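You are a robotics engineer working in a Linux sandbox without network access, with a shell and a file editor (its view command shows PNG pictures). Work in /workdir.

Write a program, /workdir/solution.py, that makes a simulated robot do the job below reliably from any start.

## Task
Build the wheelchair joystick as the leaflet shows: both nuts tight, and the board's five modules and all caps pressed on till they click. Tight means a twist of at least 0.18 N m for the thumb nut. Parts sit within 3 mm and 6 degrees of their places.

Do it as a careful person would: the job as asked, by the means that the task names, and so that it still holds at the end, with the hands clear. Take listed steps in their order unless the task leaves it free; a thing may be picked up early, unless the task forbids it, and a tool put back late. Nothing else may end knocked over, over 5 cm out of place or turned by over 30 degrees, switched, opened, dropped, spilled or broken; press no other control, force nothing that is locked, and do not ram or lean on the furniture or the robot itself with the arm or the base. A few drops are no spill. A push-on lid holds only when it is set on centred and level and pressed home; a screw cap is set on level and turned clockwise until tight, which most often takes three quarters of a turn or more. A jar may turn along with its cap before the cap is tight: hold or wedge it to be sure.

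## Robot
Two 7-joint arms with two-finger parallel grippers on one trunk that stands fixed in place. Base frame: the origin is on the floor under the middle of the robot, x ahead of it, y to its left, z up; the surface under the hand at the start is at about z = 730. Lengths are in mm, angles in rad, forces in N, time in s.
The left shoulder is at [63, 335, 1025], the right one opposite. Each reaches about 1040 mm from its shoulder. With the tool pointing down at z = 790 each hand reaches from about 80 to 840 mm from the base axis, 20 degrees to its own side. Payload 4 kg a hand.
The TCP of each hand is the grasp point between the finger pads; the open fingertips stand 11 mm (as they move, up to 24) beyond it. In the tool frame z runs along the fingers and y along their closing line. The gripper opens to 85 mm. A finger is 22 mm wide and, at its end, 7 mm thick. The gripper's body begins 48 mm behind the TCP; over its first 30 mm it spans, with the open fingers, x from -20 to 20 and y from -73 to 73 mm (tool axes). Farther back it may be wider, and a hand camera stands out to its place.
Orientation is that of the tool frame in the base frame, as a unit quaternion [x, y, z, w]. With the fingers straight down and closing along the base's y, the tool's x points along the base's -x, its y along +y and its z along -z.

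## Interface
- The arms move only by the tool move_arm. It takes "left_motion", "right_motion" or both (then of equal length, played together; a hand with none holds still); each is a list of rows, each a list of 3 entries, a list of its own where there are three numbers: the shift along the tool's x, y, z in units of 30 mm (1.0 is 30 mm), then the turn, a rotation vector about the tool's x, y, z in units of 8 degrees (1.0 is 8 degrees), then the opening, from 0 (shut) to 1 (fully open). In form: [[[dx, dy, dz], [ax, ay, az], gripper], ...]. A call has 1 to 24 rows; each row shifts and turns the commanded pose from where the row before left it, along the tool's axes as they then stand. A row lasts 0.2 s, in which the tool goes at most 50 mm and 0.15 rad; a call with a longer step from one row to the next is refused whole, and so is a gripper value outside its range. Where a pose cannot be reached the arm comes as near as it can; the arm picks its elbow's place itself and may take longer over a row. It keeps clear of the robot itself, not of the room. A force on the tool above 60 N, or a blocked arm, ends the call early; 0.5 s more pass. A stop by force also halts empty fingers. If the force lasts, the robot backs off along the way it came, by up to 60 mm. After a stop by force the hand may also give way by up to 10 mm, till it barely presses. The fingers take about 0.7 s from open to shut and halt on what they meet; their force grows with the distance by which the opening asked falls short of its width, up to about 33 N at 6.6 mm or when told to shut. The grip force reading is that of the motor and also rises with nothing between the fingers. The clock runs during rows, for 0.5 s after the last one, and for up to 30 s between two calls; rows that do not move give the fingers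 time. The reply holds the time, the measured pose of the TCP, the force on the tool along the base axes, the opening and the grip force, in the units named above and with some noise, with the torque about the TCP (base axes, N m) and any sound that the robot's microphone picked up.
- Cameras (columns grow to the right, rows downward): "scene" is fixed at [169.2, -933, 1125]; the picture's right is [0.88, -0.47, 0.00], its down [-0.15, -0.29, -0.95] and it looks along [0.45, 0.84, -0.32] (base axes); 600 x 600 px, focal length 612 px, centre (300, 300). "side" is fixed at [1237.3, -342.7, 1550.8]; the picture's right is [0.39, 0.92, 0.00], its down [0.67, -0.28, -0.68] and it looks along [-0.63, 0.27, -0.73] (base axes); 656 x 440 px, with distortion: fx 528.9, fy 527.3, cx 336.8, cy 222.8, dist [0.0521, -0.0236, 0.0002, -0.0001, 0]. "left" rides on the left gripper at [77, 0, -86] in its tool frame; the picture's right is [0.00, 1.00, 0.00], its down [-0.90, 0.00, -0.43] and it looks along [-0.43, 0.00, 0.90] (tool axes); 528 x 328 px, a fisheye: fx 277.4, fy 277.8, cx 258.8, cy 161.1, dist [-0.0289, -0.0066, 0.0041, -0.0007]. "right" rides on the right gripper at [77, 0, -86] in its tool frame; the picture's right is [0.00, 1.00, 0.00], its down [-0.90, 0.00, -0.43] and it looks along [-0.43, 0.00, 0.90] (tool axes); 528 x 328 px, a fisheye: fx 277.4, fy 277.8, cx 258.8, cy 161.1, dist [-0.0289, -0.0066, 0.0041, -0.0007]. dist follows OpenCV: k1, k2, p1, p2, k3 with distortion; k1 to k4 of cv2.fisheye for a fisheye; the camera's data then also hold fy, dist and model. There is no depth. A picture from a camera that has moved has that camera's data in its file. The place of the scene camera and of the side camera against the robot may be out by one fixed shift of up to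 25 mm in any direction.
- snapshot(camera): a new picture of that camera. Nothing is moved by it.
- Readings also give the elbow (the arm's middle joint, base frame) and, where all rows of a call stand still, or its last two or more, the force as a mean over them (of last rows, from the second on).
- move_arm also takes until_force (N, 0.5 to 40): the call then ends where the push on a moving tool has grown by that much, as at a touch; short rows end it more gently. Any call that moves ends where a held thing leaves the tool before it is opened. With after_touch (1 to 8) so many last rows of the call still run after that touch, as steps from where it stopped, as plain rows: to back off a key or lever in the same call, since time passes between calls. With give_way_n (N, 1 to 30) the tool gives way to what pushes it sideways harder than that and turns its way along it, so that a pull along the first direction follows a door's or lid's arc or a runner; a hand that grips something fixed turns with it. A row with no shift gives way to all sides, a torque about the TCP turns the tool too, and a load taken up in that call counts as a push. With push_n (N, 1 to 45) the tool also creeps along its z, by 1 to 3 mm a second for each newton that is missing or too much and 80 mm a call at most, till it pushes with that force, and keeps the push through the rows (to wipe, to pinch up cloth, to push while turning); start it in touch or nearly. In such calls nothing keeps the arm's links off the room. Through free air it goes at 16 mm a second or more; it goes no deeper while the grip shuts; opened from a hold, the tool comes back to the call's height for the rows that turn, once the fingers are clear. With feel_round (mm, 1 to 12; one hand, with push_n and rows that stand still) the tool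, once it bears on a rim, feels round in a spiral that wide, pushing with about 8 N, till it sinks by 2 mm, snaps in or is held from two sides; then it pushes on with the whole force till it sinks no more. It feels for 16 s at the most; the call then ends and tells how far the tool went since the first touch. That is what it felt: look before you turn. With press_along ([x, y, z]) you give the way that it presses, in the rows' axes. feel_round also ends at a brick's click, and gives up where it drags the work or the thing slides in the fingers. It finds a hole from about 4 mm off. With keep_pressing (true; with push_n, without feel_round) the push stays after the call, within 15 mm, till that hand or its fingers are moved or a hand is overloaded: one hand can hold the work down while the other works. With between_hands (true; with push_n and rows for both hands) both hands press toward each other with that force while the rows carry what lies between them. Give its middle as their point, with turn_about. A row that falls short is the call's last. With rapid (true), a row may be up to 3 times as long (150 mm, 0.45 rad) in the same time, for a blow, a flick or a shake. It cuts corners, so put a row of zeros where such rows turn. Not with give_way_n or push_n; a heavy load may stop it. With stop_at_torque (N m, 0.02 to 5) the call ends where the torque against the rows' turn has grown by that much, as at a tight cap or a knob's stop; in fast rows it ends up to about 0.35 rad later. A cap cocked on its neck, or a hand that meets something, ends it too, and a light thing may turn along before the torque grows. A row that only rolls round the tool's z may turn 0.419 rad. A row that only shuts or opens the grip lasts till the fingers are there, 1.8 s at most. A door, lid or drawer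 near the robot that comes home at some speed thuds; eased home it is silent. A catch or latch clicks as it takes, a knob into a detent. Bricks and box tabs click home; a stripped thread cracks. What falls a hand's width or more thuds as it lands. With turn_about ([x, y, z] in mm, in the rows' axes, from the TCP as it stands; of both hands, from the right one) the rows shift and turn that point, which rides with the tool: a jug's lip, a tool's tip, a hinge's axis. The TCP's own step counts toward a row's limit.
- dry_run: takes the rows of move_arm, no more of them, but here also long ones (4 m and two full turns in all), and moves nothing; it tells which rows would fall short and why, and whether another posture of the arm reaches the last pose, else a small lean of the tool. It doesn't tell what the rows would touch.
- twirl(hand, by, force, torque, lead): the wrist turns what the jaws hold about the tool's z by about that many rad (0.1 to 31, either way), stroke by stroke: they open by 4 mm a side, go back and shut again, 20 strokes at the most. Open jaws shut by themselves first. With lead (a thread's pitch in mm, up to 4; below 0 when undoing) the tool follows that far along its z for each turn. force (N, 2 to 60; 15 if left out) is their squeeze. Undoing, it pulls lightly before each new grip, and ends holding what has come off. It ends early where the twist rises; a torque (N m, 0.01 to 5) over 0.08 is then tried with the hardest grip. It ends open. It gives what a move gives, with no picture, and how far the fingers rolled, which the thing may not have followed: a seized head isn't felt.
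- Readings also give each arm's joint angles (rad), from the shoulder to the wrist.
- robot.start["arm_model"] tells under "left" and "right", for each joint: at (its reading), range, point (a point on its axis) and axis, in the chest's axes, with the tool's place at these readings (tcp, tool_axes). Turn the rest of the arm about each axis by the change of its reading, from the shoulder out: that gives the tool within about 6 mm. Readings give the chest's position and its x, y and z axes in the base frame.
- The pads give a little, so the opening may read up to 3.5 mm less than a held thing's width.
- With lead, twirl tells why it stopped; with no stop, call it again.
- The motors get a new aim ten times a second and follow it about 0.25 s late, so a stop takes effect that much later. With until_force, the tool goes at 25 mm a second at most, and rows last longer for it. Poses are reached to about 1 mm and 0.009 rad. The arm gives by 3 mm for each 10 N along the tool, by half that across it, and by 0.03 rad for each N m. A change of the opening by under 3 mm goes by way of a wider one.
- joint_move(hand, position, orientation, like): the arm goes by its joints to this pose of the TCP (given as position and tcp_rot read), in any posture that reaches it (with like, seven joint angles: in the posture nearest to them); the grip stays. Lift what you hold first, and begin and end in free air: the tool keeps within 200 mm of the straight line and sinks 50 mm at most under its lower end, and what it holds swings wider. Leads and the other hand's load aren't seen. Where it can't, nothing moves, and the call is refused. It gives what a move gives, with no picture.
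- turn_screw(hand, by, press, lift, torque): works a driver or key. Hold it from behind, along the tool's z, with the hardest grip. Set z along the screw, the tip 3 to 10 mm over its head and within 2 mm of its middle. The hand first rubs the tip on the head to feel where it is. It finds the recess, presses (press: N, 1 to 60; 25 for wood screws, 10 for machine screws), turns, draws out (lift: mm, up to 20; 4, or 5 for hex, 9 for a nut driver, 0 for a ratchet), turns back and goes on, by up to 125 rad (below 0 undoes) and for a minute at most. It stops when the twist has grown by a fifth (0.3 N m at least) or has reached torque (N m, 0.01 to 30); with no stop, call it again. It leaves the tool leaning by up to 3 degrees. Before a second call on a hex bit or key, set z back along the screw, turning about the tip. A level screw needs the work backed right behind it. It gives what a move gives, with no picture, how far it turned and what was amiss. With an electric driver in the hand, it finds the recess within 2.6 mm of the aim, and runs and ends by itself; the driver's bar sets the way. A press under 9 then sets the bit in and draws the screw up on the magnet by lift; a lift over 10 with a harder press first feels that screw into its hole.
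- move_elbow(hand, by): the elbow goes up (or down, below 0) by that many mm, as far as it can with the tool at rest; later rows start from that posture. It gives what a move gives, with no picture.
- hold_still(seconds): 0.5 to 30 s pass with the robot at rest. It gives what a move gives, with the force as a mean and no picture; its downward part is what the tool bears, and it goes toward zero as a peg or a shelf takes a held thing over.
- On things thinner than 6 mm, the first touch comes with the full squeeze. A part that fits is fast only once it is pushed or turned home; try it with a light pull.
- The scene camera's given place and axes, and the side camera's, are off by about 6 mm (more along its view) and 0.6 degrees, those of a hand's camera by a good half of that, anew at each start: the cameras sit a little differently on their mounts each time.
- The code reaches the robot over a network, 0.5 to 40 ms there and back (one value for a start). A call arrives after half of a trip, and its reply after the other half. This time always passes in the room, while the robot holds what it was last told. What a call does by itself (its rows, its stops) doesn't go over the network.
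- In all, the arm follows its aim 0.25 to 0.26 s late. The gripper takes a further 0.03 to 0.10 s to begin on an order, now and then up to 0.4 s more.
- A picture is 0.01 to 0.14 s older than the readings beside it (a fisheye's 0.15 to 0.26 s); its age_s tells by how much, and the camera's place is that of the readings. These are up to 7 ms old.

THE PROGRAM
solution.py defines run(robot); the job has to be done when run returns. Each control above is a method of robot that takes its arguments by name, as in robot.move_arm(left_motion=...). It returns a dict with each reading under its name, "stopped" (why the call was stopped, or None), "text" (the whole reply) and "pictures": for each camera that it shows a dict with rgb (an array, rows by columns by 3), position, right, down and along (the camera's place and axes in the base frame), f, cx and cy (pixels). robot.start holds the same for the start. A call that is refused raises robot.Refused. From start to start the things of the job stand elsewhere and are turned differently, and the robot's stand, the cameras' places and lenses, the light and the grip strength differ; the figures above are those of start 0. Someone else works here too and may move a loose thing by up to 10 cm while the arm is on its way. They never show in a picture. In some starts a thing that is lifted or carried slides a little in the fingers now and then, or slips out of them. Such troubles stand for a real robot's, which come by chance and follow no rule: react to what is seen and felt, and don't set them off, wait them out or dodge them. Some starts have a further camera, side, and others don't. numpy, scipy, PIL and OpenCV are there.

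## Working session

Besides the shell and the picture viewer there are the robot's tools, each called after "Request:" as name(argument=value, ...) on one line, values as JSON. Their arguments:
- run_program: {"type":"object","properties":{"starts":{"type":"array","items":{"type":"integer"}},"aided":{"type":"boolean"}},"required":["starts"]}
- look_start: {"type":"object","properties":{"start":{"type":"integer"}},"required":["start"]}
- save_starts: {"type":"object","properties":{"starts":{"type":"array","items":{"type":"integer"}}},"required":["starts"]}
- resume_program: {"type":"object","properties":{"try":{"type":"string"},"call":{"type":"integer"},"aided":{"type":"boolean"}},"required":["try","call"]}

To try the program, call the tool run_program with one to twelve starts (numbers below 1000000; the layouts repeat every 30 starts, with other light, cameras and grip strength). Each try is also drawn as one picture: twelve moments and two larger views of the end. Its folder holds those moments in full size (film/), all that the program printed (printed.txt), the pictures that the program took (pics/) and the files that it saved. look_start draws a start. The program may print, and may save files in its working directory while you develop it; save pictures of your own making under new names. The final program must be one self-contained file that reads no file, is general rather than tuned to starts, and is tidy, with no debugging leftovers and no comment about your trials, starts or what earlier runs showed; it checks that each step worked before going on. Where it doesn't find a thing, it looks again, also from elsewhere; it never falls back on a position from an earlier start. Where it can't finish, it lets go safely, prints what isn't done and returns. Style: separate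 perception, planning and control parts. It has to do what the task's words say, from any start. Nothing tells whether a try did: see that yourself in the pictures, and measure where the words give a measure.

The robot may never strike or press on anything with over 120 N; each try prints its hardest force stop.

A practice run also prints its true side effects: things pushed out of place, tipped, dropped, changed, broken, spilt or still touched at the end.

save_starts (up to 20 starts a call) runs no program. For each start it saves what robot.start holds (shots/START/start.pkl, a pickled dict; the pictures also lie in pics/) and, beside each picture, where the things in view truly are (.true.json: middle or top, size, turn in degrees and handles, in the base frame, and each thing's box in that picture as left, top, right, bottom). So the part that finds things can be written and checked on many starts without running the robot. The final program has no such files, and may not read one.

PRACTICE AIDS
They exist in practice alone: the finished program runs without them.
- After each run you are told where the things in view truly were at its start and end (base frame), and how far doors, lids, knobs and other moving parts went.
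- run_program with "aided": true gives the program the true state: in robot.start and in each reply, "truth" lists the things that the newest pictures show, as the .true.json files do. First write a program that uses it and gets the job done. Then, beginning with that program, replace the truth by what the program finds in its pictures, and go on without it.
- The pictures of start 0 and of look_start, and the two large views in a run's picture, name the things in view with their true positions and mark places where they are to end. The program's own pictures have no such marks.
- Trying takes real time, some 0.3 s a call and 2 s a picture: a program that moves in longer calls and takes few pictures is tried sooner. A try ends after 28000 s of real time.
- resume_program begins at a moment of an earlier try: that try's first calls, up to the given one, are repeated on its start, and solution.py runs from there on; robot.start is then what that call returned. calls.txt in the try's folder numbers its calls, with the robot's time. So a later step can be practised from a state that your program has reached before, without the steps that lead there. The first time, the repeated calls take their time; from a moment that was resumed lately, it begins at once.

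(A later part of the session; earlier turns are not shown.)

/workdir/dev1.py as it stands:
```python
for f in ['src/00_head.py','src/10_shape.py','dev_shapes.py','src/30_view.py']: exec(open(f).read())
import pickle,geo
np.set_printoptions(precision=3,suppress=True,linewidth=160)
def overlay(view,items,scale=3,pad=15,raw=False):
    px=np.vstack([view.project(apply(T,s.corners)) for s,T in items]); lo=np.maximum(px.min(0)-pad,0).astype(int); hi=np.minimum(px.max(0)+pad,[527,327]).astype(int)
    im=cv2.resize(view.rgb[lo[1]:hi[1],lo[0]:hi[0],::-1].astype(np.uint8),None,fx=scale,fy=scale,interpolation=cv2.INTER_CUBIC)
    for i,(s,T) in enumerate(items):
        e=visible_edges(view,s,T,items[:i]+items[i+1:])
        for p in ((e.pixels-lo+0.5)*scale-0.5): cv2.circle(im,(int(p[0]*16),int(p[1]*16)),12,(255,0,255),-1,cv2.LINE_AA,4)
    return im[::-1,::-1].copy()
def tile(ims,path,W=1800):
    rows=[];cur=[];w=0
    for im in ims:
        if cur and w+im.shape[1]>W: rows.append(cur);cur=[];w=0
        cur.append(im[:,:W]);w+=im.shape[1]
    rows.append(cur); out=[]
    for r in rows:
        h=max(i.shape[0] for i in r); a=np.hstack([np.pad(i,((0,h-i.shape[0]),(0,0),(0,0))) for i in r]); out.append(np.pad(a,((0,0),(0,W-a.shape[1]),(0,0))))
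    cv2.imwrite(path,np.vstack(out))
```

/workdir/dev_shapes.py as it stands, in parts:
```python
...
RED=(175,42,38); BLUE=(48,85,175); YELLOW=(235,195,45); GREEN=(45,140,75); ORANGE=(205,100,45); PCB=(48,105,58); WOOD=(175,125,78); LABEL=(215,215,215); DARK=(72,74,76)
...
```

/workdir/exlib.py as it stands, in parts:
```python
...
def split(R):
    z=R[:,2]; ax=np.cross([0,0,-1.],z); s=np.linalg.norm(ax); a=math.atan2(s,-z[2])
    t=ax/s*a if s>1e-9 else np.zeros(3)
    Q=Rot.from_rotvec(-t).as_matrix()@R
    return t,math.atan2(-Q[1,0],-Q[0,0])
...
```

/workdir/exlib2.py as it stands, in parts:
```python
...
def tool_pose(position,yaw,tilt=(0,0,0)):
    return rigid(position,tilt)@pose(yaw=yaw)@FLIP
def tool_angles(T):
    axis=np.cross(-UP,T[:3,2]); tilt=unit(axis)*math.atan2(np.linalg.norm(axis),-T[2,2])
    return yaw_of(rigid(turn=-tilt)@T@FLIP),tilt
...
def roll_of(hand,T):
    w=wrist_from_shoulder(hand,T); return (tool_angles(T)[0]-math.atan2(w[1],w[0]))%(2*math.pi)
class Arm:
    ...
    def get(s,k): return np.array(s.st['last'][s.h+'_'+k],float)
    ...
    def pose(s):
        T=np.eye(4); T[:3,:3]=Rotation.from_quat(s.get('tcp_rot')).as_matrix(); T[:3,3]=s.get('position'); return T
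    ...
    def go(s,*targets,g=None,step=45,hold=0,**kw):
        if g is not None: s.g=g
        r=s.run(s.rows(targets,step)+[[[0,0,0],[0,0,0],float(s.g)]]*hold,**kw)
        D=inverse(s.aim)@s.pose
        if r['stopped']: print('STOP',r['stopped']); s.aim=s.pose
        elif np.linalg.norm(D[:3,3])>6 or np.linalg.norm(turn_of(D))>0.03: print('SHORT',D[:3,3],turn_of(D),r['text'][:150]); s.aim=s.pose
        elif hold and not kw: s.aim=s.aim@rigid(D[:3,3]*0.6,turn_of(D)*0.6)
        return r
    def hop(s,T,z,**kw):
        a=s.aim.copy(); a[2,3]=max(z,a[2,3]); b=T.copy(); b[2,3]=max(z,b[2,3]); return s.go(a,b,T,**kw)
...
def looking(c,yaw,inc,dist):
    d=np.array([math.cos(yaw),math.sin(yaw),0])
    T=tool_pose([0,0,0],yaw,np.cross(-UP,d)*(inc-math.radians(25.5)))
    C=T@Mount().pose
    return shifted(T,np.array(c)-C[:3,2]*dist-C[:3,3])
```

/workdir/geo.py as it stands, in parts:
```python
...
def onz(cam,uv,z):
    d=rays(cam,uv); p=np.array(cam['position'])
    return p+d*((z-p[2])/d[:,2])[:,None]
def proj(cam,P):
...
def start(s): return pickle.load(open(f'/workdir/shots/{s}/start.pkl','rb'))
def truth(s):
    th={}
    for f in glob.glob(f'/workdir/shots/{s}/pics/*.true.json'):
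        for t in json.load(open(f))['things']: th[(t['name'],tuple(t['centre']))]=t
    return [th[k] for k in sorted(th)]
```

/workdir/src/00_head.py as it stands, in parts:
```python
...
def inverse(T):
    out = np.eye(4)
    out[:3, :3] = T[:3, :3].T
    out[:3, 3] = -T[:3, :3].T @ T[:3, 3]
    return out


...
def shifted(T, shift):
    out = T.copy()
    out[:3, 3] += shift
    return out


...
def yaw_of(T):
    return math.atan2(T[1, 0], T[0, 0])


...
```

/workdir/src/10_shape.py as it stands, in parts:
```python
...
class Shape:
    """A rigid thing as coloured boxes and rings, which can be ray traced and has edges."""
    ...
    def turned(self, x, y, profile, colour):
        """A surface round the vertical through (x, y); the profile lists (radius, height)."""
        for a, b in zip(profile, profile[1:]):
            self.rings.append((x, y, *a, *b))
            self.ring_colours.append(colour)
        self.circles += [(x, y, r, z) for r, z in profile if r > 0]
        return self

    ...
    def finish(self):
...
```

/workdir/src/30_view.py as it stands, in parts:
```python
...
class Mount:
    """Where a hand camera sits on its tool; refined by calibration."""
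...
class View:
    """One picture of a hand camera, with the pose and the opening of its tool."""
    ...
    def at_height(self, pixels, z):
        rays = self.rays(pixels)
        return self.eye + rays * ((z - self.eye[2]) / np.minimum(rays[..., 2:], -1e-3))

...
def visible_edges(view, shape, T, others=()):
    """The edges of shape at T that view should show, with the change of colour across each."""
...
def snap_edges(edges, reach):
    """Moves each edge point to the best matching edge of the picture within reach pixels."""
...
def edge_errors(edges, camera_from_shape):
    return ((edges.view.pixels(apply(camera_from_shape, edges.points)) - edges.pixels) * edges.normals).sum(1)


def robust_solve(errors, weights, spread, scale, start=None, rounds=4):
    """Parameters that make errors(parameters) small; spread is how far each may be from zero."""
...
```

View /workdir/start0/pics/000_side.png

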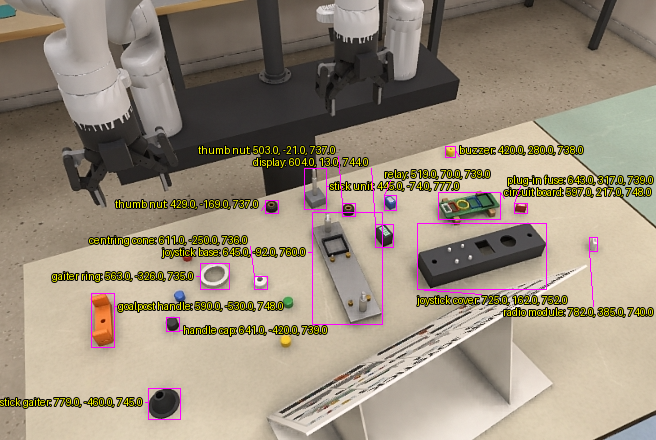

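```bash
cd /workdir; tail -60 solution.py; cat t5.py; python3 -c "
import geo,json
for t in geo.truth(0): print(json.dumps(t))
s=geo.start(0); print(s.keys()); print(s['arm_model'])
"; ls runs/008_start13 runs/008_start13/film; nproc; free -m
```

```text
    def run(s,rows,**kw):
        for i in range(0,len(rows),24):
            r=s.st['last']=s.r.move_arm(**{s.h+'_motion':rows[i:i+24]},**kw)
            if r['stopped']: break
        return r
    def go(s,*targets,g=None,step=45,hold=0,**kw):
        if g is not None: s.g=g
        r=s.run(s.rows(targets,step)+[[[0,0,0],[0,0,0],float(s.g)]]*hold,**kw)
        D=inverse(s.aim)@s.pose
        if r['stopped']: print('STOP',r['stopped']); s.aim=s.pose
        elif np.linalg.norm(D[:3,3])>6 or np.linalg.norm(turn_of(D))>0.03: print('SHORT',D[:3,3],turn_of(D),r['text'][:150]); s.aim=s.pose
        elif hold and not kw: s.aim=s.aim@rigid(D[:3,3]*0.6,turn_of(D)*0.6)
        return r
    def hop(s,T,z,**kw):
        a=s.aim.copy(); a[2,3]=max(z,a[2,3]); b=T.copy(); b[2,3]=max(z,b[2,3]); return s.go(a,b,T,**kw)
    def snap(s,name=''):
        c=dict(s.r.snapshot(camera=s.h)['pictures'][s.h]); c.update(tcp=s.get('position'),R=s.pose[:3,:3],hand=s.h,width=float(s.get('gripper_width')),name=name,q=s.get('joint angles'))
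        o='left' if s.h=='right' else 'right'; c['other']=(s.st['last'][o+'_position'],s.st['last'][o+'_tcp_rot'],s.st['last'][o+'_gripper_width']); return c
def looking(c,yaw,inc,dist):
    d=np.array([math.cos(yaw),math.sin(yaw),0])
    T=tool_pose([0,0,0],yaw,np.cross(-UP,d)*(inc-math.radians(25.5)))
    C=T@Mount().pose
    return shifted(T,np.array(c)-C[:3,2]*dist-C[:3,3])
def run(robot):
    st={'last':robot.start}
    L=Arm(robot,'left',st);R=Arm(robot,'right',st)
    T={t['name']:t for t in robot.start['truth']}
    pics=[]; rad=math.radians
    R.go(tool_pose([350,-560,1000],rad(90)))
    def look(A,n,c,yaw,inc,dist):
        P=looking(c,yaw,rad(inc),dist)
        if not 0.45<roll_of(A.h,P)<5.83 or np.linalg.norm(wrist_from_shoulder(A.h,P))>715: print('skip',n); return
        A.hop(P,880,hold=4); pics.append(A.snap(n)); print(n,P[:3,3].round(),A.get('joint angles'),round(roll_of(A.h,P)-math.pi,2))
    for n,offs,d,z in(('joystick base',(-60,75),175,750),('circuit board',(-20,25),140,748),('joystick cover',(-60,60),165,765)):
        t=T[n]; y=rad(t['yaw'])
        for off in offs:
            c=np.array(t['centre'])+[off*math.cos(y),off*math.sin(y),0]; c[2]=z
            for a in sorted([y+k*math.pi/2 for k in range(4)],key=lambda a:roll_of('left',tool_pose(c,a))):
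                side=abs(math.sin(a-y))>0.5
                look(L,n,c,a,25.5,d)
                if side and 'cover' not in n: look(L,n,c,a,58,d+10)
    pickle.dump(pics,open('pics.pkl','wb'))
    # undersides
    def inspect(n,A,B,grip_z,width,ytool):
        t=T[n]; c=np.array(t['centre'],float); c[2]=730+grip_z
        ya=min([rad(t['yaw']+ytool+k*180) for k in(0,1)],key=lambda a:abs(roll_of(A.h,tool_pose(c,a))-math.pi))
        G=tool_pose(c,ya); A.hop(shifted(G,[0,0,50]),900,g=min(1,(width+20)/85),hold=2); A.go(G,step=15,hold=2)
        r=A.go(g=0,hold=1); print(n,'width',A.get('gripper_width'),A.get('grip_force'),A.get('wrist_force')); pics.append(A.snap('held '+n))
        A.go(shifted(G,[0,0,60]),step=15,hold=4); pics.append(A.snap('held '+n)); print(A.get('wrist_force'))
        s=1 if A.h=='left' else -1
        H=tool_pose([450,60*s,1080],rad(-90*s)); A.hop(H,950,hold=3)
        for inc in(90,122):
            P=looking(H[:3,3]-[0,0,grip_z-8],rad(90*s),rad(inc),180)
            B.go(P,hold=4); pics.append(B.snap('under '+n))
        B.go(shifted(P,[0,-150*s,50]))
        A.hop(shifted(G,[0,0,40]),950,hold=1); A.go(shifted(G,[0,0,1]),step=10,hold=1); A.go(g=min(1,(width+20)/85),hold=1); A.go(shifted(G,[0,0,150]))
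        pickle.dump(pics,open('pics.pkl','wb'))
    L.hop(tool_pose([420,350,1000],rad(-90)),950)
    for n,z,w,y in(('stick gaiter',23,48,0),('gaiter ring',21,54,0),('goalpost handle',26,26,90),('handle cap',28,20,0),('thumb nut',26,26,0)): inspect(n,R,L,z,w,y)
    L.go(tool_pose([420,350,1050],rad(-90))); R.go(tool_pose([420,-350,1050],rad(90))); inspect('centring cone',L,R,26,24,0)
exec(open('dev1.py').read())
pics=pickle.load(open('runs/008_start13/pics.pkl','rb'))[:28]
M={h:Mount() for h in HANDS}
V=[]
for p in pics:
    v=View(p,p['tcp'],p['width'],M[p['hand']]); v.name=p['name']; v.hand=p['hand']; V.append(v)
V=[v for v in V if not v.name.startswith('held')]
print(np.std([v.eye-p['position'] for v,p in zip(V,pics)],0),np.mean([v.eye-p['position'] for v,p in zip(V,pics)],0))
T={t['name']:pose(*t['centre'][:2],t['foot_top_z'][0],np.radians(t['yaw'])) for t in geo.truth(13)}
S={n:make(n) for n in PAR}
src=open('t1.py').read(); exec(src[src.index('def calib'):src.index('if __name')])
src=open('t2.py').read(); exec(src[src.index('from scipy'):src.index('for it,')])
names=['joystick base','joystick cover','circuit board']
if __name__=='__main__':
  calib('left',names,[10,10,8,6,4,3])
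  for it,reach in enumerate([3,3,2,2,1.5]):
    for n in names:
        for k in range(2): q=fit(n,reach)
        if it==4: print(n,q,{k:round(float(v),2) for k,v in P[n].items()},T[n][:2,3])
    calib('left',names,[reach])
  pickle.dump(({h:M[h].pose for h in M},T,P),open('tmp/cal3.pkl','wb'))
  for v in V:
    n=v.name; Tn=T[n]
    for reach in(2,1.5):
        e=snap_edges(visible_edges(v,S[n],Tn),reach)
        x,r=robust_solve(lambda x:edge_errors(e,inverse(v.pose)@Tn@pose(x[0],x[1],0,x[2])),e.weights,np.array([5,5,.1]),0.6)
        Tn=Tn@pose(x[0],x[1],0,x[2])
    D=inverse(T[n])@Tn; print(n,D[:2,3],round(np.degrees(yaw_of(D)),2),np.median(abs(r)).round(2))
  tile([overlay(V[i],[(S[V[i].name],T[V[i].name])],s,5) for i,s in((1,4),(7,4),(12,4),(14,4))],'tmp/a.png',1700)
{"name": "buzzer", "centre": [420.0, 280.0, 738.0], "size": [20.0, 20.0, 16.0], "yaw": 16.0, "tilt": 0, "foot_top_z": [730.0, 746.0], "box": [447, 75, 465, 93]}
{"name": "centring cone", "centre": [611.0, -250.0, 736.0], "size": [25.0, 24.0, 13.0], "yaw": -3.0, "tilt": 0, "foot_top_z": [730.0, 743.0], "box": [90, 194, 107, 212]}
{"name": "circuit board", "centre": [597.0, 217.0, 748.0], "size": [122.0, 46.0, 8.0], "yaw": -97.0, "tilt": 0, "foot_top_z": [744.0, 752.0], "box": [361, 180, 437, 219]}
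{"name": "display", "centre": [604.0, 13.0, 744.0], "size": [22.0, 32.0, 28.0], "yaw": 96.0, "tilt": 0, "foot_top_z": [730.0, 758.0], "box": [255, 192, 273, 224]}
{"name": "gaiter ring", "centre": [563.0, -326.0, 735.0], "size": [54.0, 54.0, 11.0], "yaw": 33.0, "tilt": 0, "foot_top_z": [730.0, 741.0], "box": [43, 159, 70, 192]}
{"name": "goalpost handle", "centre": [590.0, -530.0, 748.0], "size": [26.0, 86.0, 36.0], "yaw": 86.0, "tilt": 0, "foot_top_z": [730.0, 766.0], "box": [-17, 164, 11, 212]}
{"name": "handle cap", "centre": [641.0, -420.0, 739.0], "size": [20.0, 20.0, 18.0], "yaw": -87.0, "tilt": 0, "foot_top_z": [730.0, 748.0], "box": [31, 204, 43, 219]}
{"name": "joystick base", "centre": [645.0, -92.0, 760.0], "size": [240.0, 60.0, 61.0], "yaw": -4.0, "tilt": 0, "foot_top_z": [730.0, 791.0], "box": [166, 149, 217, 299]}
{"name": "joystick cover", "centre": [725.0, 162.0, 752.0], "size": [240.0, 60.0, 45.0], "yaw": -94.0, "tilt": 0, "foot_top_z": [730.0, 775.0], "box": [278, 240, 378, 290]}
{"name": "plug-in fuse", "centre": [643.0, 317.0, 739.0], "size": [8.0, 21.0, 19.0], "yaw": 146.0, "tilt": 0, "foot_top_z": [730.0, 749.0], "box": [432, 209, 447, 225]}
{"name": "radio module", "centre": [782.0, 385.0, 740.0], "size": [8.0, 18.0, 21.0], "yaw": -128.0, "tilt": 0, "foot_top_z": [730.0, 751.0], "box": [437, 260, 447, 271]}
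{"name": "relay", "centre": [519.0, 70.0, 739.0], "size": [16.0, 24.0, 19.0], "yaw": -83.0, "tilt": 0, "foot_top_z": [730.0, 749.0], "box": [302, 136, 318, 161]}
{"name": "stick gaiter", "centre": [779.0, -460.0, 745.0], "size": [48.0, 48.0, 31.0], "yaw": 114.0, "tilt": 0, "foot_top_z": [730.0, 761.0], "box": [40, 248, 62, 273]}
{"name": "stick unit", "centre": [445.0, -74.0, 777.0], "size": [36.0, 36.0, 94.0], "yaw": 95.0, "tilt": 0, "foot_top_z": [730.0, 824.0], "box": [164, 72, 208, 112]}
{"name": "thumb nut", "centre": [429.0, -169.0, 737.0], "size": [26.0, 26.0, 14.0], "yaw": -159.0, "tilt": 0, "foot_top_z": [730.0, 744.0], "box": [107, 70, 130, 95]}
{"name": "thumb nut", "centre": [503.0, -21.0, 737.0], "size": [26.0, 26.0, 14.0], "yaw": -95.0, "tilt": 0, "foot_top_z": [730.0, 744.0], "box": [226, 124, 247, 146]}
dict_keys(['stopped', 'text', 't', 'left_position', 'left_tcp_rot', 'left_wrist_force', 'left_wrist_torque', 'left_gripper_width', 'left_grip_force', 'left_joint angles', 'left_elbow', 'right_position', 'right_tcp_rot', 'right_wrist_force', 'right_wrist_torque', 'right_gripper_width', 'right_grip_force', 'right_joint angles', 'right_elbow', 'chest position', 'chest axes', 'pictures', 'arm_model'])
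{'left': {'at': [0.51452, 0.56025, -0.27314, 1.35839, 0.15202, 1.2432, 2.34537], 'range': [[-3.05433, 3.05433], [-2.19911, 2.19911], [-3.05433, 3.05433], [0.03491, 2.53073], [-3.05433, 3.05433], [-2.04204, 2.04204], [-3.05433, 3.05433]], 'point': [[60.0, 330.0, -128.4], [62.6, 334.7, 0.0], [163.1, 285.2, 178.2], [256.2, 225.6, 357.3], [389.8, 79.8, 291.2], [459.8, 8.0, 257.1], [459.7, 7.9, 89.7]], 'axis': [[0.0, 0.0, -1.0], [0.4921, 0.8706, 0.0], [0.4626, -0.2615, 0.8471], [0.6727, 0.7259, -0.1433], [0.662, -0.677, -0.3217], [0.715, 0.6991, 0.0], [0.0, -0.0001, -1.0]], 'slides': [False, False, False, False, False, False, False], 'tcp': [459.7, 7.9, -52.4], 'tool_axes': [[-1.0, 0.0004, 0.0], [0.0004, 1.0, -0.0001], [0.0, -0.0001, -1.0]]}, 'right': {'at': [0.4386, 0.69988, 1.11352, 1.3734, -0.62238, 1.44147, -2.48936], 'range': [[-3.05433, 3.05433], [-2.19911, 2.19911], [-3.05433, 3.05433], [0.03491, 2.53073], [-3.05433, 3.05433], [-2.04204, 2.04204], [-3.05433, 3.05433]], 'point': [[60.0, -330.0, -128.4], [62.3, -334.9, 0.0], [187.7, -283.1, 160.9], [313.1, -221.1, 318.1], [480.1, -342.2, 287.6], [563.7, -405.9, 274.0], [563.8, -405.7, 106.5]], 'axis': [[0.0, 0.0, 1.0], [-0.4247, 0.9053, 0.0], [-0.5832, -0.2736, -0.7649], [0.4338, 0.6912, -0.578], [-0.7879, 0.6022, 0.1288], [0.6073, 0.7945, 0.0001], [-0.0002, 0.0, 1.0]], 'slides': [False, False, False, False, False, False, False], 'tcp': [563.9, -405.7, -35.5], 'tool_axes': [[-1.0, 0.0003, -0.0002], [0.0003, 1.0, 0.0], [0.0002, 0.0, -1.0]]}}
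runs/008_start13:
calls.txt
film
film.png
pics
pics.pkl
printed.txt
solution.py

runs/008_start13/film:
00_0s.png
01_21s.png
02_39s.png
03_66s.png
04_85s.png
05_106s.png
06_133s.png
07_161s.png
08_191s.png
09_239s.png
10_284s.png
11_331s.png
2
               total        used        free      shared  buff/cache   available
Mem:            3987         298        3639          13         266        3688
Swap:              0           0           0
```

```bash
cd /workdir; cat > t6.py <<'E'
exec(open('dev1.py').read())
ims=[]
for s in range(12):
    st=geo.start(s)
    xs=np.arange(1100,150,-3.);ys=np.arange(750,-800,-3.)
    X,Y=np.meshgrid(xs,ys,indexing='ij');P=np.stack([X,Y,np.full_like(X,730)],-1)
    c=st['pictures'].get('side',st['pictures']['scene'])
    uv=geo.proj(c,P).astype(np.float32)
    im=cv2.remap(c['rgb'][...,::-1].copy(),uv,None,cv2.INTER_LINEAR)
    for x in(300,400,500,600,700,800,900): cv2.line(im,(0,int((1100-x)/3)),(12,int((1100-x)/3)),(0,0,255),1)
    cv2.line(im,(0,int((1100-300)/3)),(600,int((1100-300)/3)),(0,0,255),1)
    for h in(335,-335): cv2.circle(im,(int((750-h)/3),int((1100-63)/3)),int(698/3),(255,0,0),1)
    cv2.putText(im,str(s),(5,20),0,0.7,(0,0,255),2)
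    ims.append(im)
tile(ims,'tmp/a.png',1560)
E
python3 t6.py
```

```text
(no output)
```

View /workdir/tmp/a.png

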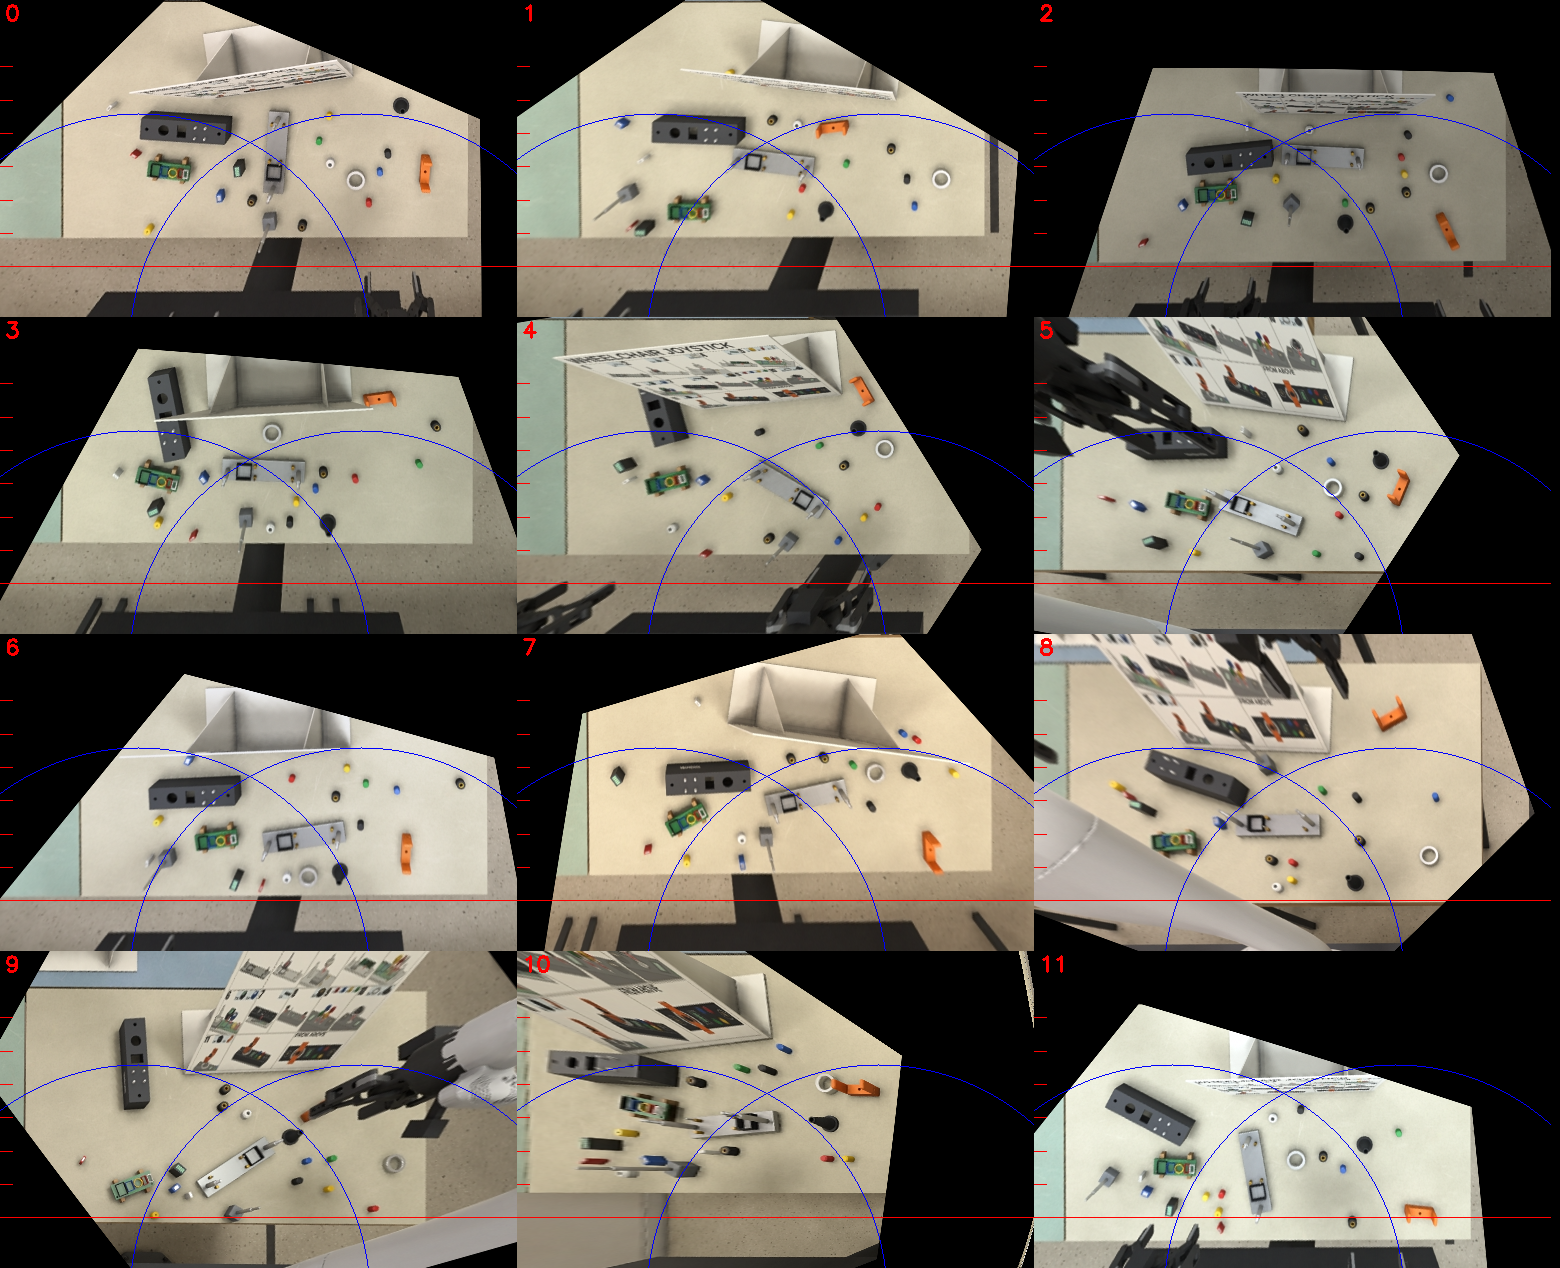

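```bash
cd /workdir; python3 -c "
import geo,json
for t in geo.truth(11): print(t['name'],t['centre'],t['yaw'])
s=geo.start(11); print(s['left_position'],s['right_position'],s['left_joint angles'],s['right_joint angles'])
import numpy as np,cv2
c=s['pictures']['side']; hsv=cv2.cvtColor(c['rgb'],cv2.COLOR_RGB2HSV)
n,l,st,ce=cv2.connectedComponentsWithStats(((hsv[...,1]>130)&(hsv[...,2]>70)).astype(np.uint8))
for i in range(1,n):
    if st[i,4]>25: print(geo.onz(c,ce[i],738).round(),st[i,4],c['rgb'][l==i].mean(0).round())
"; cat runs/008_start13/calls.txt | head -5;  tail -30 runs/008_start13/printed.txt
```

```text
buzzer [326.0, 185.0, 738.0] -87.0
centring cone [602.0, 25.0, 736.0] -112.0
circuit board [465.0, 308.0, 748.0] -92.0
display [349.0, 318.0, 744.0] -98.0
gaiter ring [479.0, -43.0, 735.0] 70.0
goalpost handle [324.0, -405.0, 748.0] 173.0
handle cap [627.0, -57.0, 739.0] -48.0
joystick base [443.0, 77.0, 760.0] 10.0
joystick cover [621.0, 374.0, 752.0] -118.0
plug-in fuse [283.0, 177.0, 739.0] -55.0
radio module [435.0, 406.0, 740.0] -98.0
relay [390.0, 393.0, 739.0] 159.0
stick gaiter [519.0, -245.0, 745.0] -140.0
stick unit [434.0, 503.0, 777.0] -122.0
thumb nut [295.0, -208.0, 737.0] -45.0
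thumb nut [488.0, -122.0, 737.0] 135.0
[512.7, 180.0, 998.6] [491.2, -232.6, 1038.3] [-0.108, 0.531, -0.696, 1.433, 0.344, 1.302, 2.531] [-0.457, 0.562, -1.14, 1.456, 0.511, 1.445, 2.454]
[[282. 187. 738.]] 39 [132.  54.  47.]
[[325. 194. 738.]] 64 [217. 198.  73.]
[[391. 404. 738.]] 46 [ 45.  68. 119.]
[[373. 231. 738.]] 48 [222. 207.  83.]
[[379. 184. 738.]] 53 [190.  72.  64.]
[[458. 342. 738.]] 68 [ 37.  76. 101.]
[[457. 298. 738.]] 42 [114.  82.  42.]
[[ 323. -406.  738.]] 698 [217. 128.  64.]
[[ 454. -176.  738.]] 60 [ 77. 113. 189.]
1 2.8 s move_arm
2 5.5 s move_arm
3 5.6 s snapshot
4 8.7 s move_arm
5 8.8 s snapshot
left_position: [398.9, 329.1, 865.8]
left_tcp_rot: [-0.25, 0.927, 0.071, 0.27]
left_wrist_force: [-0.4, -0.8, -0.1]
left_wrist_torque: [0.01, 
circuit board [399. 329. 796.] [-0.356  0.497 -1.002  2.532  1.625  0.895  0.62 ] -2.18
circuit board [404. 352. 788.] [-0.606  0.696 -0.766  2.161  0.864  0.625  0.26 ] -1.1
circuit board [398. 329. 788.] [-0.286  0.576 -0.387  2.192  0.487  0.457 -1.011] 0.54
circuit board [426. 345. 796.] [-0.504  0.946 -0.538  1.574  0.19   1.237 -0.585] 0.34
circuit board [421. 323. 788.] [-0.058  0.565 -0.098  2.124  0.113  0.459 -2.224] 2.13
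skip joystick cover
joystick cover [606. 426. 828.] [-0.627  0.99  -0.913  1.386  0.808  1.154  1.025] -1.58
joystick cover [601. 419. 828.] [-0.466  0.862 -0.564  1.412  0.503  1.012 -0.358] 0.0
joystick cover [608. 414. 828.] [-0.255  0.805 -0.18   1.396  0.161  0.958 -1.693] 1.58
skip joystick cover
joystick cover [624. 308. 828.] [-0.387  0.995 -0.883  1.34   0.785  1.161  0.838] -1.37
joystick cover [619. 301. 828.] [-0.239  0.878 -0.548  1.363  0.483  1.037 -0.552] 0.22
joystick cover [626. 296. 828.] [-0.035  0.829 -0.175  1.342  0.157  0.984 -1.897] 1.8
stick gaiter width 36.2 40.8 [ 1.1 -0.6  4.5]
[ 0.1 -0.2 -0.1]
gaiter ring width 54.0 42.2 [-0.4  0.1 -1.3]
[ 0.   0.6 -0.5]
goalpost handle width 25.7 42.4 [ 0.2 -1.3  0.4]
[-0.7 -0.4  0.4]
STOP stopped in row 17 (right hand): the held thing left the tool; the commanded pose is now the measured one
handle cap width 0.0 30.9 [-0.4  0.6  0.1]
[0.5 0.7 0.1]
thumb nut width 26.0 42.7 [-0.1 -0.4  0. ]
[-0.2  1.3 -0.3]
centring cone width 23.4 42.5 [-0.2  0.1  0.2]
[-0.4 -0.4 -0.8]
```

```bash
cd /workdir; cat > ex1.py <<'E'
rad=math.radians
def run(robot):
    st={'last':robot.start}
    A={'left':Arm(robot,'left',st),'right':Arm(robot,'right',st)}
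    TR={}
    def truth(cam='side'):
        r=robot.snapshot(camera=cam); k=0
        for t in r['truth']:
            n=t['name']
            if n=='thumb nut': n='nut%d'%k; k+=1
            TR[n]=t
    def tp(n): t=TR[n]; return pose(*t['centre'][:2],t['foot_top_z'][0],rad(t['yaw']))
    def say(tag,a,r=None):
        r=r or st['last']; extra=[l for l in r['text'].split('\n') if not l.startswith(('left','right','t:','chest','truth'))]
        print('  ',tag,'z',round(a.pose[2,3]-730,1),'F',a.get('wrist_force'),'M',a.get('wrist_torque'),'w',a.get('gripper_width'),'|',r['stopped'],[e[:200] for e in extra if len(e)<600],flush=True)
    pics=[]
    def snap(a,name): pics.append(a.snap(name)); pickle.dump(pics,open('pics.pkl','wb'))
    def park(h): A[h].hop(tool_pose([420,(380 if h=='left' else -380),980],rad(-120 if h=='left' else 120)),950)
    def best(h,Ts): return min(Ts,key=lambda T:abs(roll_of(h,T)-math.pi))
    def pick(h,n,P,gz,w,ys,off=(0,0)):
        a=A[h]; o='left' if h=='right' else 'right'
        if abs(A[o].pose[1,3])<370: park(o)
        G=best(h,[P@tool_pose([off[0],off[1],gz],rad(y)) for y in ys])
        a.hop(shifted(G,[0,0,50]),900,g=min(1,(w+16)/85),hold=3); snap(a,'before '+n); a.go(G,step=15,hold=3)
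        rel=inverse(a.pose)@P
        a.go(g=0,hold=2); say('grip '+n,a); snap(a,'held0 '+n); a.go(shifted(G,[0,0,40]),step=15)
        return rel
    def place(h,n,rel,Ps,w,above,top,push=0,rel_open=8):
        a=A[h]; T=best(h,[P@inverse(rel) for P in Ps])
        a.hop(shifted(T,[0,0,above]),T[2,3]+top,hold=3); a.go(shifted(T,[0,0,above]),hold=3); say('above want %.1f'%(T[2,3]-730),a); print('   err',(a.pose-T)[:2,3]); snap(a,'held1 '+n)
        a.go(shifted(T,[0,0,-4]),step=4,until_force=4); say('touch',a)
        a.go(hold=3); say('still',a)
        if push:
            for f in push:
                a.go(hold=6,push_n=f); a.aim=a.pose; say('push %d'%f,a)
        return T
    def release(h,n,w,up):
        a=A[h]; a.go(g=min(1,(w+6)/85),hold=2); say('open',a); a.go(shifted(a.aim,[0,0,up]),step=20,hold=3); snap(a,'after '+n); truth(h)
        if n in TR: D=inverse(tp('joystick base'))@tp(n); print('   ->',n,D[:3,3].round(1),round(np.degrees(yaw_of(D))),'tilt',TR[n]['tilt'],'base',TR['joystick base']['centre'],TR['joystick base']['yaw'])
    truth()
    B=lambda:tp('joystick base')
    # move the base
    rel=pick('left','joystick base',B(),23,60,(0,180),(10,0)); place('left','joystick base',rel,[pose(470,110,730,rad(10)),][:1],60,10,30); release('left','joystick base',66,130)
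    def job(h,n,gz,w,ys,local,syms,above,top,push=0,off=(0,0),up=100,P=None):
        print(n,'t',st['last']['t'])
        if P is None: truth(); P=tp(n)
        rel=pick(h,n,P,gz,w,ys,off); place(h,n,rel,[B()@pose(*local,rad(s)) for s in syms],w,above,top,push); release(h,n,w,up)
    job('left','stick unit',55,10,(0,90,180,270),(-55,0,9.3),(0,90,180,270),15,80,push=(10,))
    job('right','centring cone',26,24,(0,90,180,270),(-55,0,30.3),(0,90,180,270),80,90)
    job('left','circuit board',17.5,46,(0,180),(32,0,17),(0,),15,110,push=(8,))
    PU=(8,14,20,28,36)
    def mod(n,gz,w,x,off=(0,0)):
        print(n,'t',st['last']['t']); truth(); P=tp(n)
        a=A['left']; rel=pick('left',n,P,gz,w,(0,180),off)
        Ps=[B()@pose(32+x,0,19.5,rad(s)) for s in (0,180)]
        place('left',n,rel,Ps,w,12,110,PU); release('left',n,w,100)
    mod('buzzer',33,20,15); mod('plug-in fuse',34,21,36); mod('radio module',35,18,51.5); mod('display',37,32,-36); mod('relay',34,24,-10)
    job('left','joystick cover',38,60,(0,180),(0,0,9.3),(0,),100,110,push=(10,))
    for x in(102,-102):
        truth(); n=min([k for k in TR if k.startswith('nut') and TR[k]['foot_top_z'][0]<735],key=lambda k:-TR[k]['centre'][1]); print('nut',x,'t',st['last']['t'])
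        rel=pick('right',n,tp(n),26,26,(0,90,180,270)); a=A['right']
        T=best('right',[B()@tool_pose([x,0,46.3+26],rad(y)) for y in (0,180)])
        place('right',n,rel,[T@rel],26,20,110)
        for k in range(3):
            r=st['last']=robot.twirl(hand='right',by=8,force=20,torque=0.25,lead=1.25); a.aim=a.pose; say('twirl',a); print(r['text'][:700]); print(a.get('joint angles'))
            if r['stopped']: break
        a.g=0.45; release('right',n,32,100)
    for n,c,col,loc,h in(('blue',(454,-186),BLUE,(36,15),'right'),('red',(379,174),RED,(64,15),'left'),('green',(555,-350),GREEN,(36,-15),'right'),('yellow',(373,221),YELLOW,(64,-15),'left')):
        a=A[h]; o='left' if h=='right' else 'right'; print(n,'t',st['last']['t'])
        if abs(A[o].pose[1,3])<370: park(o)
        S=Shape().turned(0,0,[(8.9,0),(8.9,12),(7.5,14),(0,14)],col).finish(); got=[]; c=np.array([*c,730.])
        y0=tool_angles(best(h,[tool_pose(c,y) for y in np.arange(0,6.3,0.1)]))[0]
        for y in(y0-1.57,y0+1.57):
            a.hop(looking(c,y,rad(25.5),170),900,g=0.6,hold=4); p=a.snap(n); pics.append(p); v=View(p,p['tcp'],p['width'],Mount())
            f=v.rgb/v.rgb.sum(2,keepdims=True).clip(1); d=np.linalg.norm(f-np.array(col)/sum(col),axis=2)<0.09
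            k,l,s_,ce=cv2.connectedComponentsWithStats(d.astype(np.uint8)); i=min([i for i in range(1,k) if s_[i,4]>200],key=lambda i:np.linalg.norm(v.at_height(ce[i],737)-c))
            P=pose(*v.at_height(ce[i],737)[:2],730)
            for reach in(5,3,2):
                e=snap_edges(visible_edges(v,S,P),reach); x,r=robust_solve(lambda x:edge_errors(e,inverse(v.pose)@P@pose(*x)),e.weights,np.array([5,5.]),reach/3); P=P@pose(*x)
            got.append(P[:3,3]); c=P[:3,3].copy()
        print('  seen',got); P=pose(*np.mean(got,0),y0)
        rel=pick(h,n,P,26,18,(0,)); truth()
        T=best(h,[B()@tool_pose([*loc,46.3+26],rad(y)) for y in (0,180)])
        place(h,n,rel,[T@rel],18,14,110,PU); release(h,n,16,100)
    job('right','stick gaiter',23,48,(0,180),(-55,0,46.3),(0,90,180,270)[::1],62,70,push=(8,)) if 0 else None
    def roundjob(h,n,gz,w,z,above,push,ys=(0,180)):
        print(n,'t',st['last']['t']); truth(); rel=pick(h,n,tp(n),gz,w,(0,90,180,270))
        T=best(h,[B()@tool_pose([-55,0,z+gz],rad(y)) for y in ys]); place(h,n,rel,[T@rel],w,above,above+10,push); release(h,n,w,100)
    roundjob('right','stick gaiter',23,48,46.3,62,(8,16))
    roundjob('right','gaiter ring',22,54,49.3,60,(8,16))
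    job('right','goalpost handle',26,26,(90,270),(-55,0,79.3),(0,180),30,60,push=(8,16))
    roundjob('right','handle cap',30,20,91.3,18,PU,(90,270))
    park('right'); park('left'); truth()
E
cat src/00_head.py src/10_shape.py dev_shapes.py src/30_view.py exlib2.py ex1.py > solution.py; python3 -c "import solution"
```

```text
(no output)
```

Request:
run_program(starts=[11], aided=true)

```text
start 11: the program crashed; ended at 605 s after 267 calls; force stops 0; side effects: none; picture: runs/009_start11/film.png
truly, at the start (base frame, mm): joystick base middle [443.0, 77.0, 760.0], turned 10.0 degrees; stick unit middle [434.0, 503.0, 777.0], turned -122.0 degrees; centring cone middle [602.0, 25.0, 736.0], turned -112.0 degrees; stick gaiter middle [519.0, -245.0, 745.0], turned -140.0 degrees; gaiter ring middle [479.0, -43.0, 735.0], turned 70.0 degrees; goalpost handle middle [324.0, -405.0, 748.0], turned 173.0 degrees; circuit board middle [465.0, 308.0, 748.0], turned -92.0 degrees; joystick cover middle [621.0, 374.0, 752.0], turned -118.0 degrees; handle cap middle [627.0, -57.0, 739.0], turned -48.0 degrees; plug-in fuse middle [283.0, 177.0, 739.0], turned -55.0 degrees; radio module middle [435.0, 406.0, 740.0], turned -98.0 degrees; buzzer middle [326.0, 185.0, 738.0], turned -87.0 degrees; relay middle [390.0, 393.0, 739.0], turned 159.0 degrees; display middle [349.0, 318.0, 744.0], turned -98.0 degrees; thumb nut middle [295.0, -208.0, 737.0], turned -45.0 degrees; thumb nut middle [488.0, -122.0, 737.0], turned 135.0 degrees
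truly, at the end (base frame, mm): joystick base middle [471.0, 109.0, 760.0], turned 10.0 degrees; stick unit middle [415.0, 108.0, 790.0], turned -170.0 degrees; centring cone middle [415.0, 103.0, 772.0], turned -169.0 degrees; stick gaiter middle [519.0, -245.0, 745.0], turned -140.0 degrees; gaiter ring middle [479.0, -43.0, 735.0], turned 70.0 degrees; goalpost handle middle [324.0, -405.0, 748.0], turned 173.0 degrees; circuit board middle [502.0, 115.0, 752.0], turned 10.0 degrees; joystick cover middle [472.0, 110.0, 762.0], turned 10.0 degrees; handle cap middle [627.0, -57.0, 739.0], turned -48.0 degrees; display middle [467.0, 109.0, 765.0], turned -170.0 degrees; thumb nut middle [370.0, 92.0, 788.0], turned -15.0 degrees; thumb nut middle [571.0, 127.0, 788.0], turned 164.0 degrees; key cap middle [557.0, -344.0, 737.0], turned 24.0 degrees; key cap middle [372.0, 222.0, 737.0], turned 89.0 degrees; key cap middle [504.0, 131.0, 786.0], turned -77.0 degrees; key cap middle [379.0, 175.0, 737.0], turned 165.0 degrees
   open z 81.6 F [-0.1  0.  -0.4] M [ 0.    0.03 -0.04] w 38.8 | None []
   -> nut0 [-102.4    0.8   51. ] -25 tilt 0 base [471.0, 109.0, 760.0] 10.0
blue t 552.0
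  seen [array([ 452.799809  , -181.34658416,  730.        ]), array([ 449.91693828, -179.85900664,  730.        ])]
   grip blue z 26.0 F [0.4 0.1 0.3] M [-0.02 -0.01  0.  ] w 18.0 | None []
   above want 72.3 z 87.0 F [-0.3  0.7 -0.6] M [-0.04  0.    0.  ] w 18.0 | None []
   err [ 0.85164356 -0.32345069]
STOP stopped in row 5 (right hand): the force on the tool changed by as much as was asked; the commanded pose now lies on the row's line, as far along as the tool got
   touch z 75.1 F [-0.4  0.8  0.6] M [0.   0.   0.03] w 18.0 | stopped in row 5 (right hand): the force on the tool changed by as much as was asked; the commanded pose now lies on the row's line, as far along as the tool got ["stopped in row 5 (right hand): the force on the tool changed by as much as was asked; the commanded pose now lies on the row's line, as far along as the tool got"]
   still z 75.1 F [-0.7 -0.3 -0.1] M [-0.01 -0.01  0.02] w 18.0 | None []
   push 8 z 74.8 F [-2.1 -1.   7.1] M [-0.04  0.07  0.01] w 18.0 | None []
   push 14 z 73.7 F [-4.7 -3.5 13.8] M [-0.13  0.16 -0.01] w 18.0 | None ['heard: snap']
   push 20 z 73.6 F [-6.2 -5.2 19.1] M [-0.19  0.15  0.02] w 18.0 | None []
   push 28 z 72.2 F [-7.6 -8.5 28.1] M [-0.31  0.2   0.  ] w 18.0 | None []
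   push 36 z 72.1 F [ -9.7 -10.   35.7] M [-0.39  0.27 -0.04] w 18.0 | None []
   open z 72.1 F [ 0.1 -0.7  0.2] M [ 0.   -0.04 -0.01] w 22.1 | None []
SHORT [-0.24060791 -0.11424984 25.39917823] [-2.11038845e-03 -8.21218382e-03  3.62246451e-17] t: 593.5
left_position: [419.5, 379.6, 978.5]
left_tcp_rot: [0.866, 0.501, -0.001, 0.002]
left_wrist_force: [-0.8, -0.7, 0.6]
left_mean force: [-0.07,
red t 593.5
Traceback (most recent call last):
  File "solution.py", line 589, in run
    k,l,s_,ce=cv2.connectedComponentsWithStats(d.astype(np.uint8)); i=min([i for i in range(1,k) if s_[i,4]>200],key=lambda i:np.linalg.norm(v.at_height(ce[i],737)-c))
                                                                      ~~~^^^^^^^^^^^^^^^^^^^^^^^^^^^^^^^^^^^^^^^^^^^^^^^^^^^^^^^^^^^^^^^^^^^^^^^^^^^^^^^^^^^^^^^^^^^^^^
ValueError: min() iterable argument is empty
```

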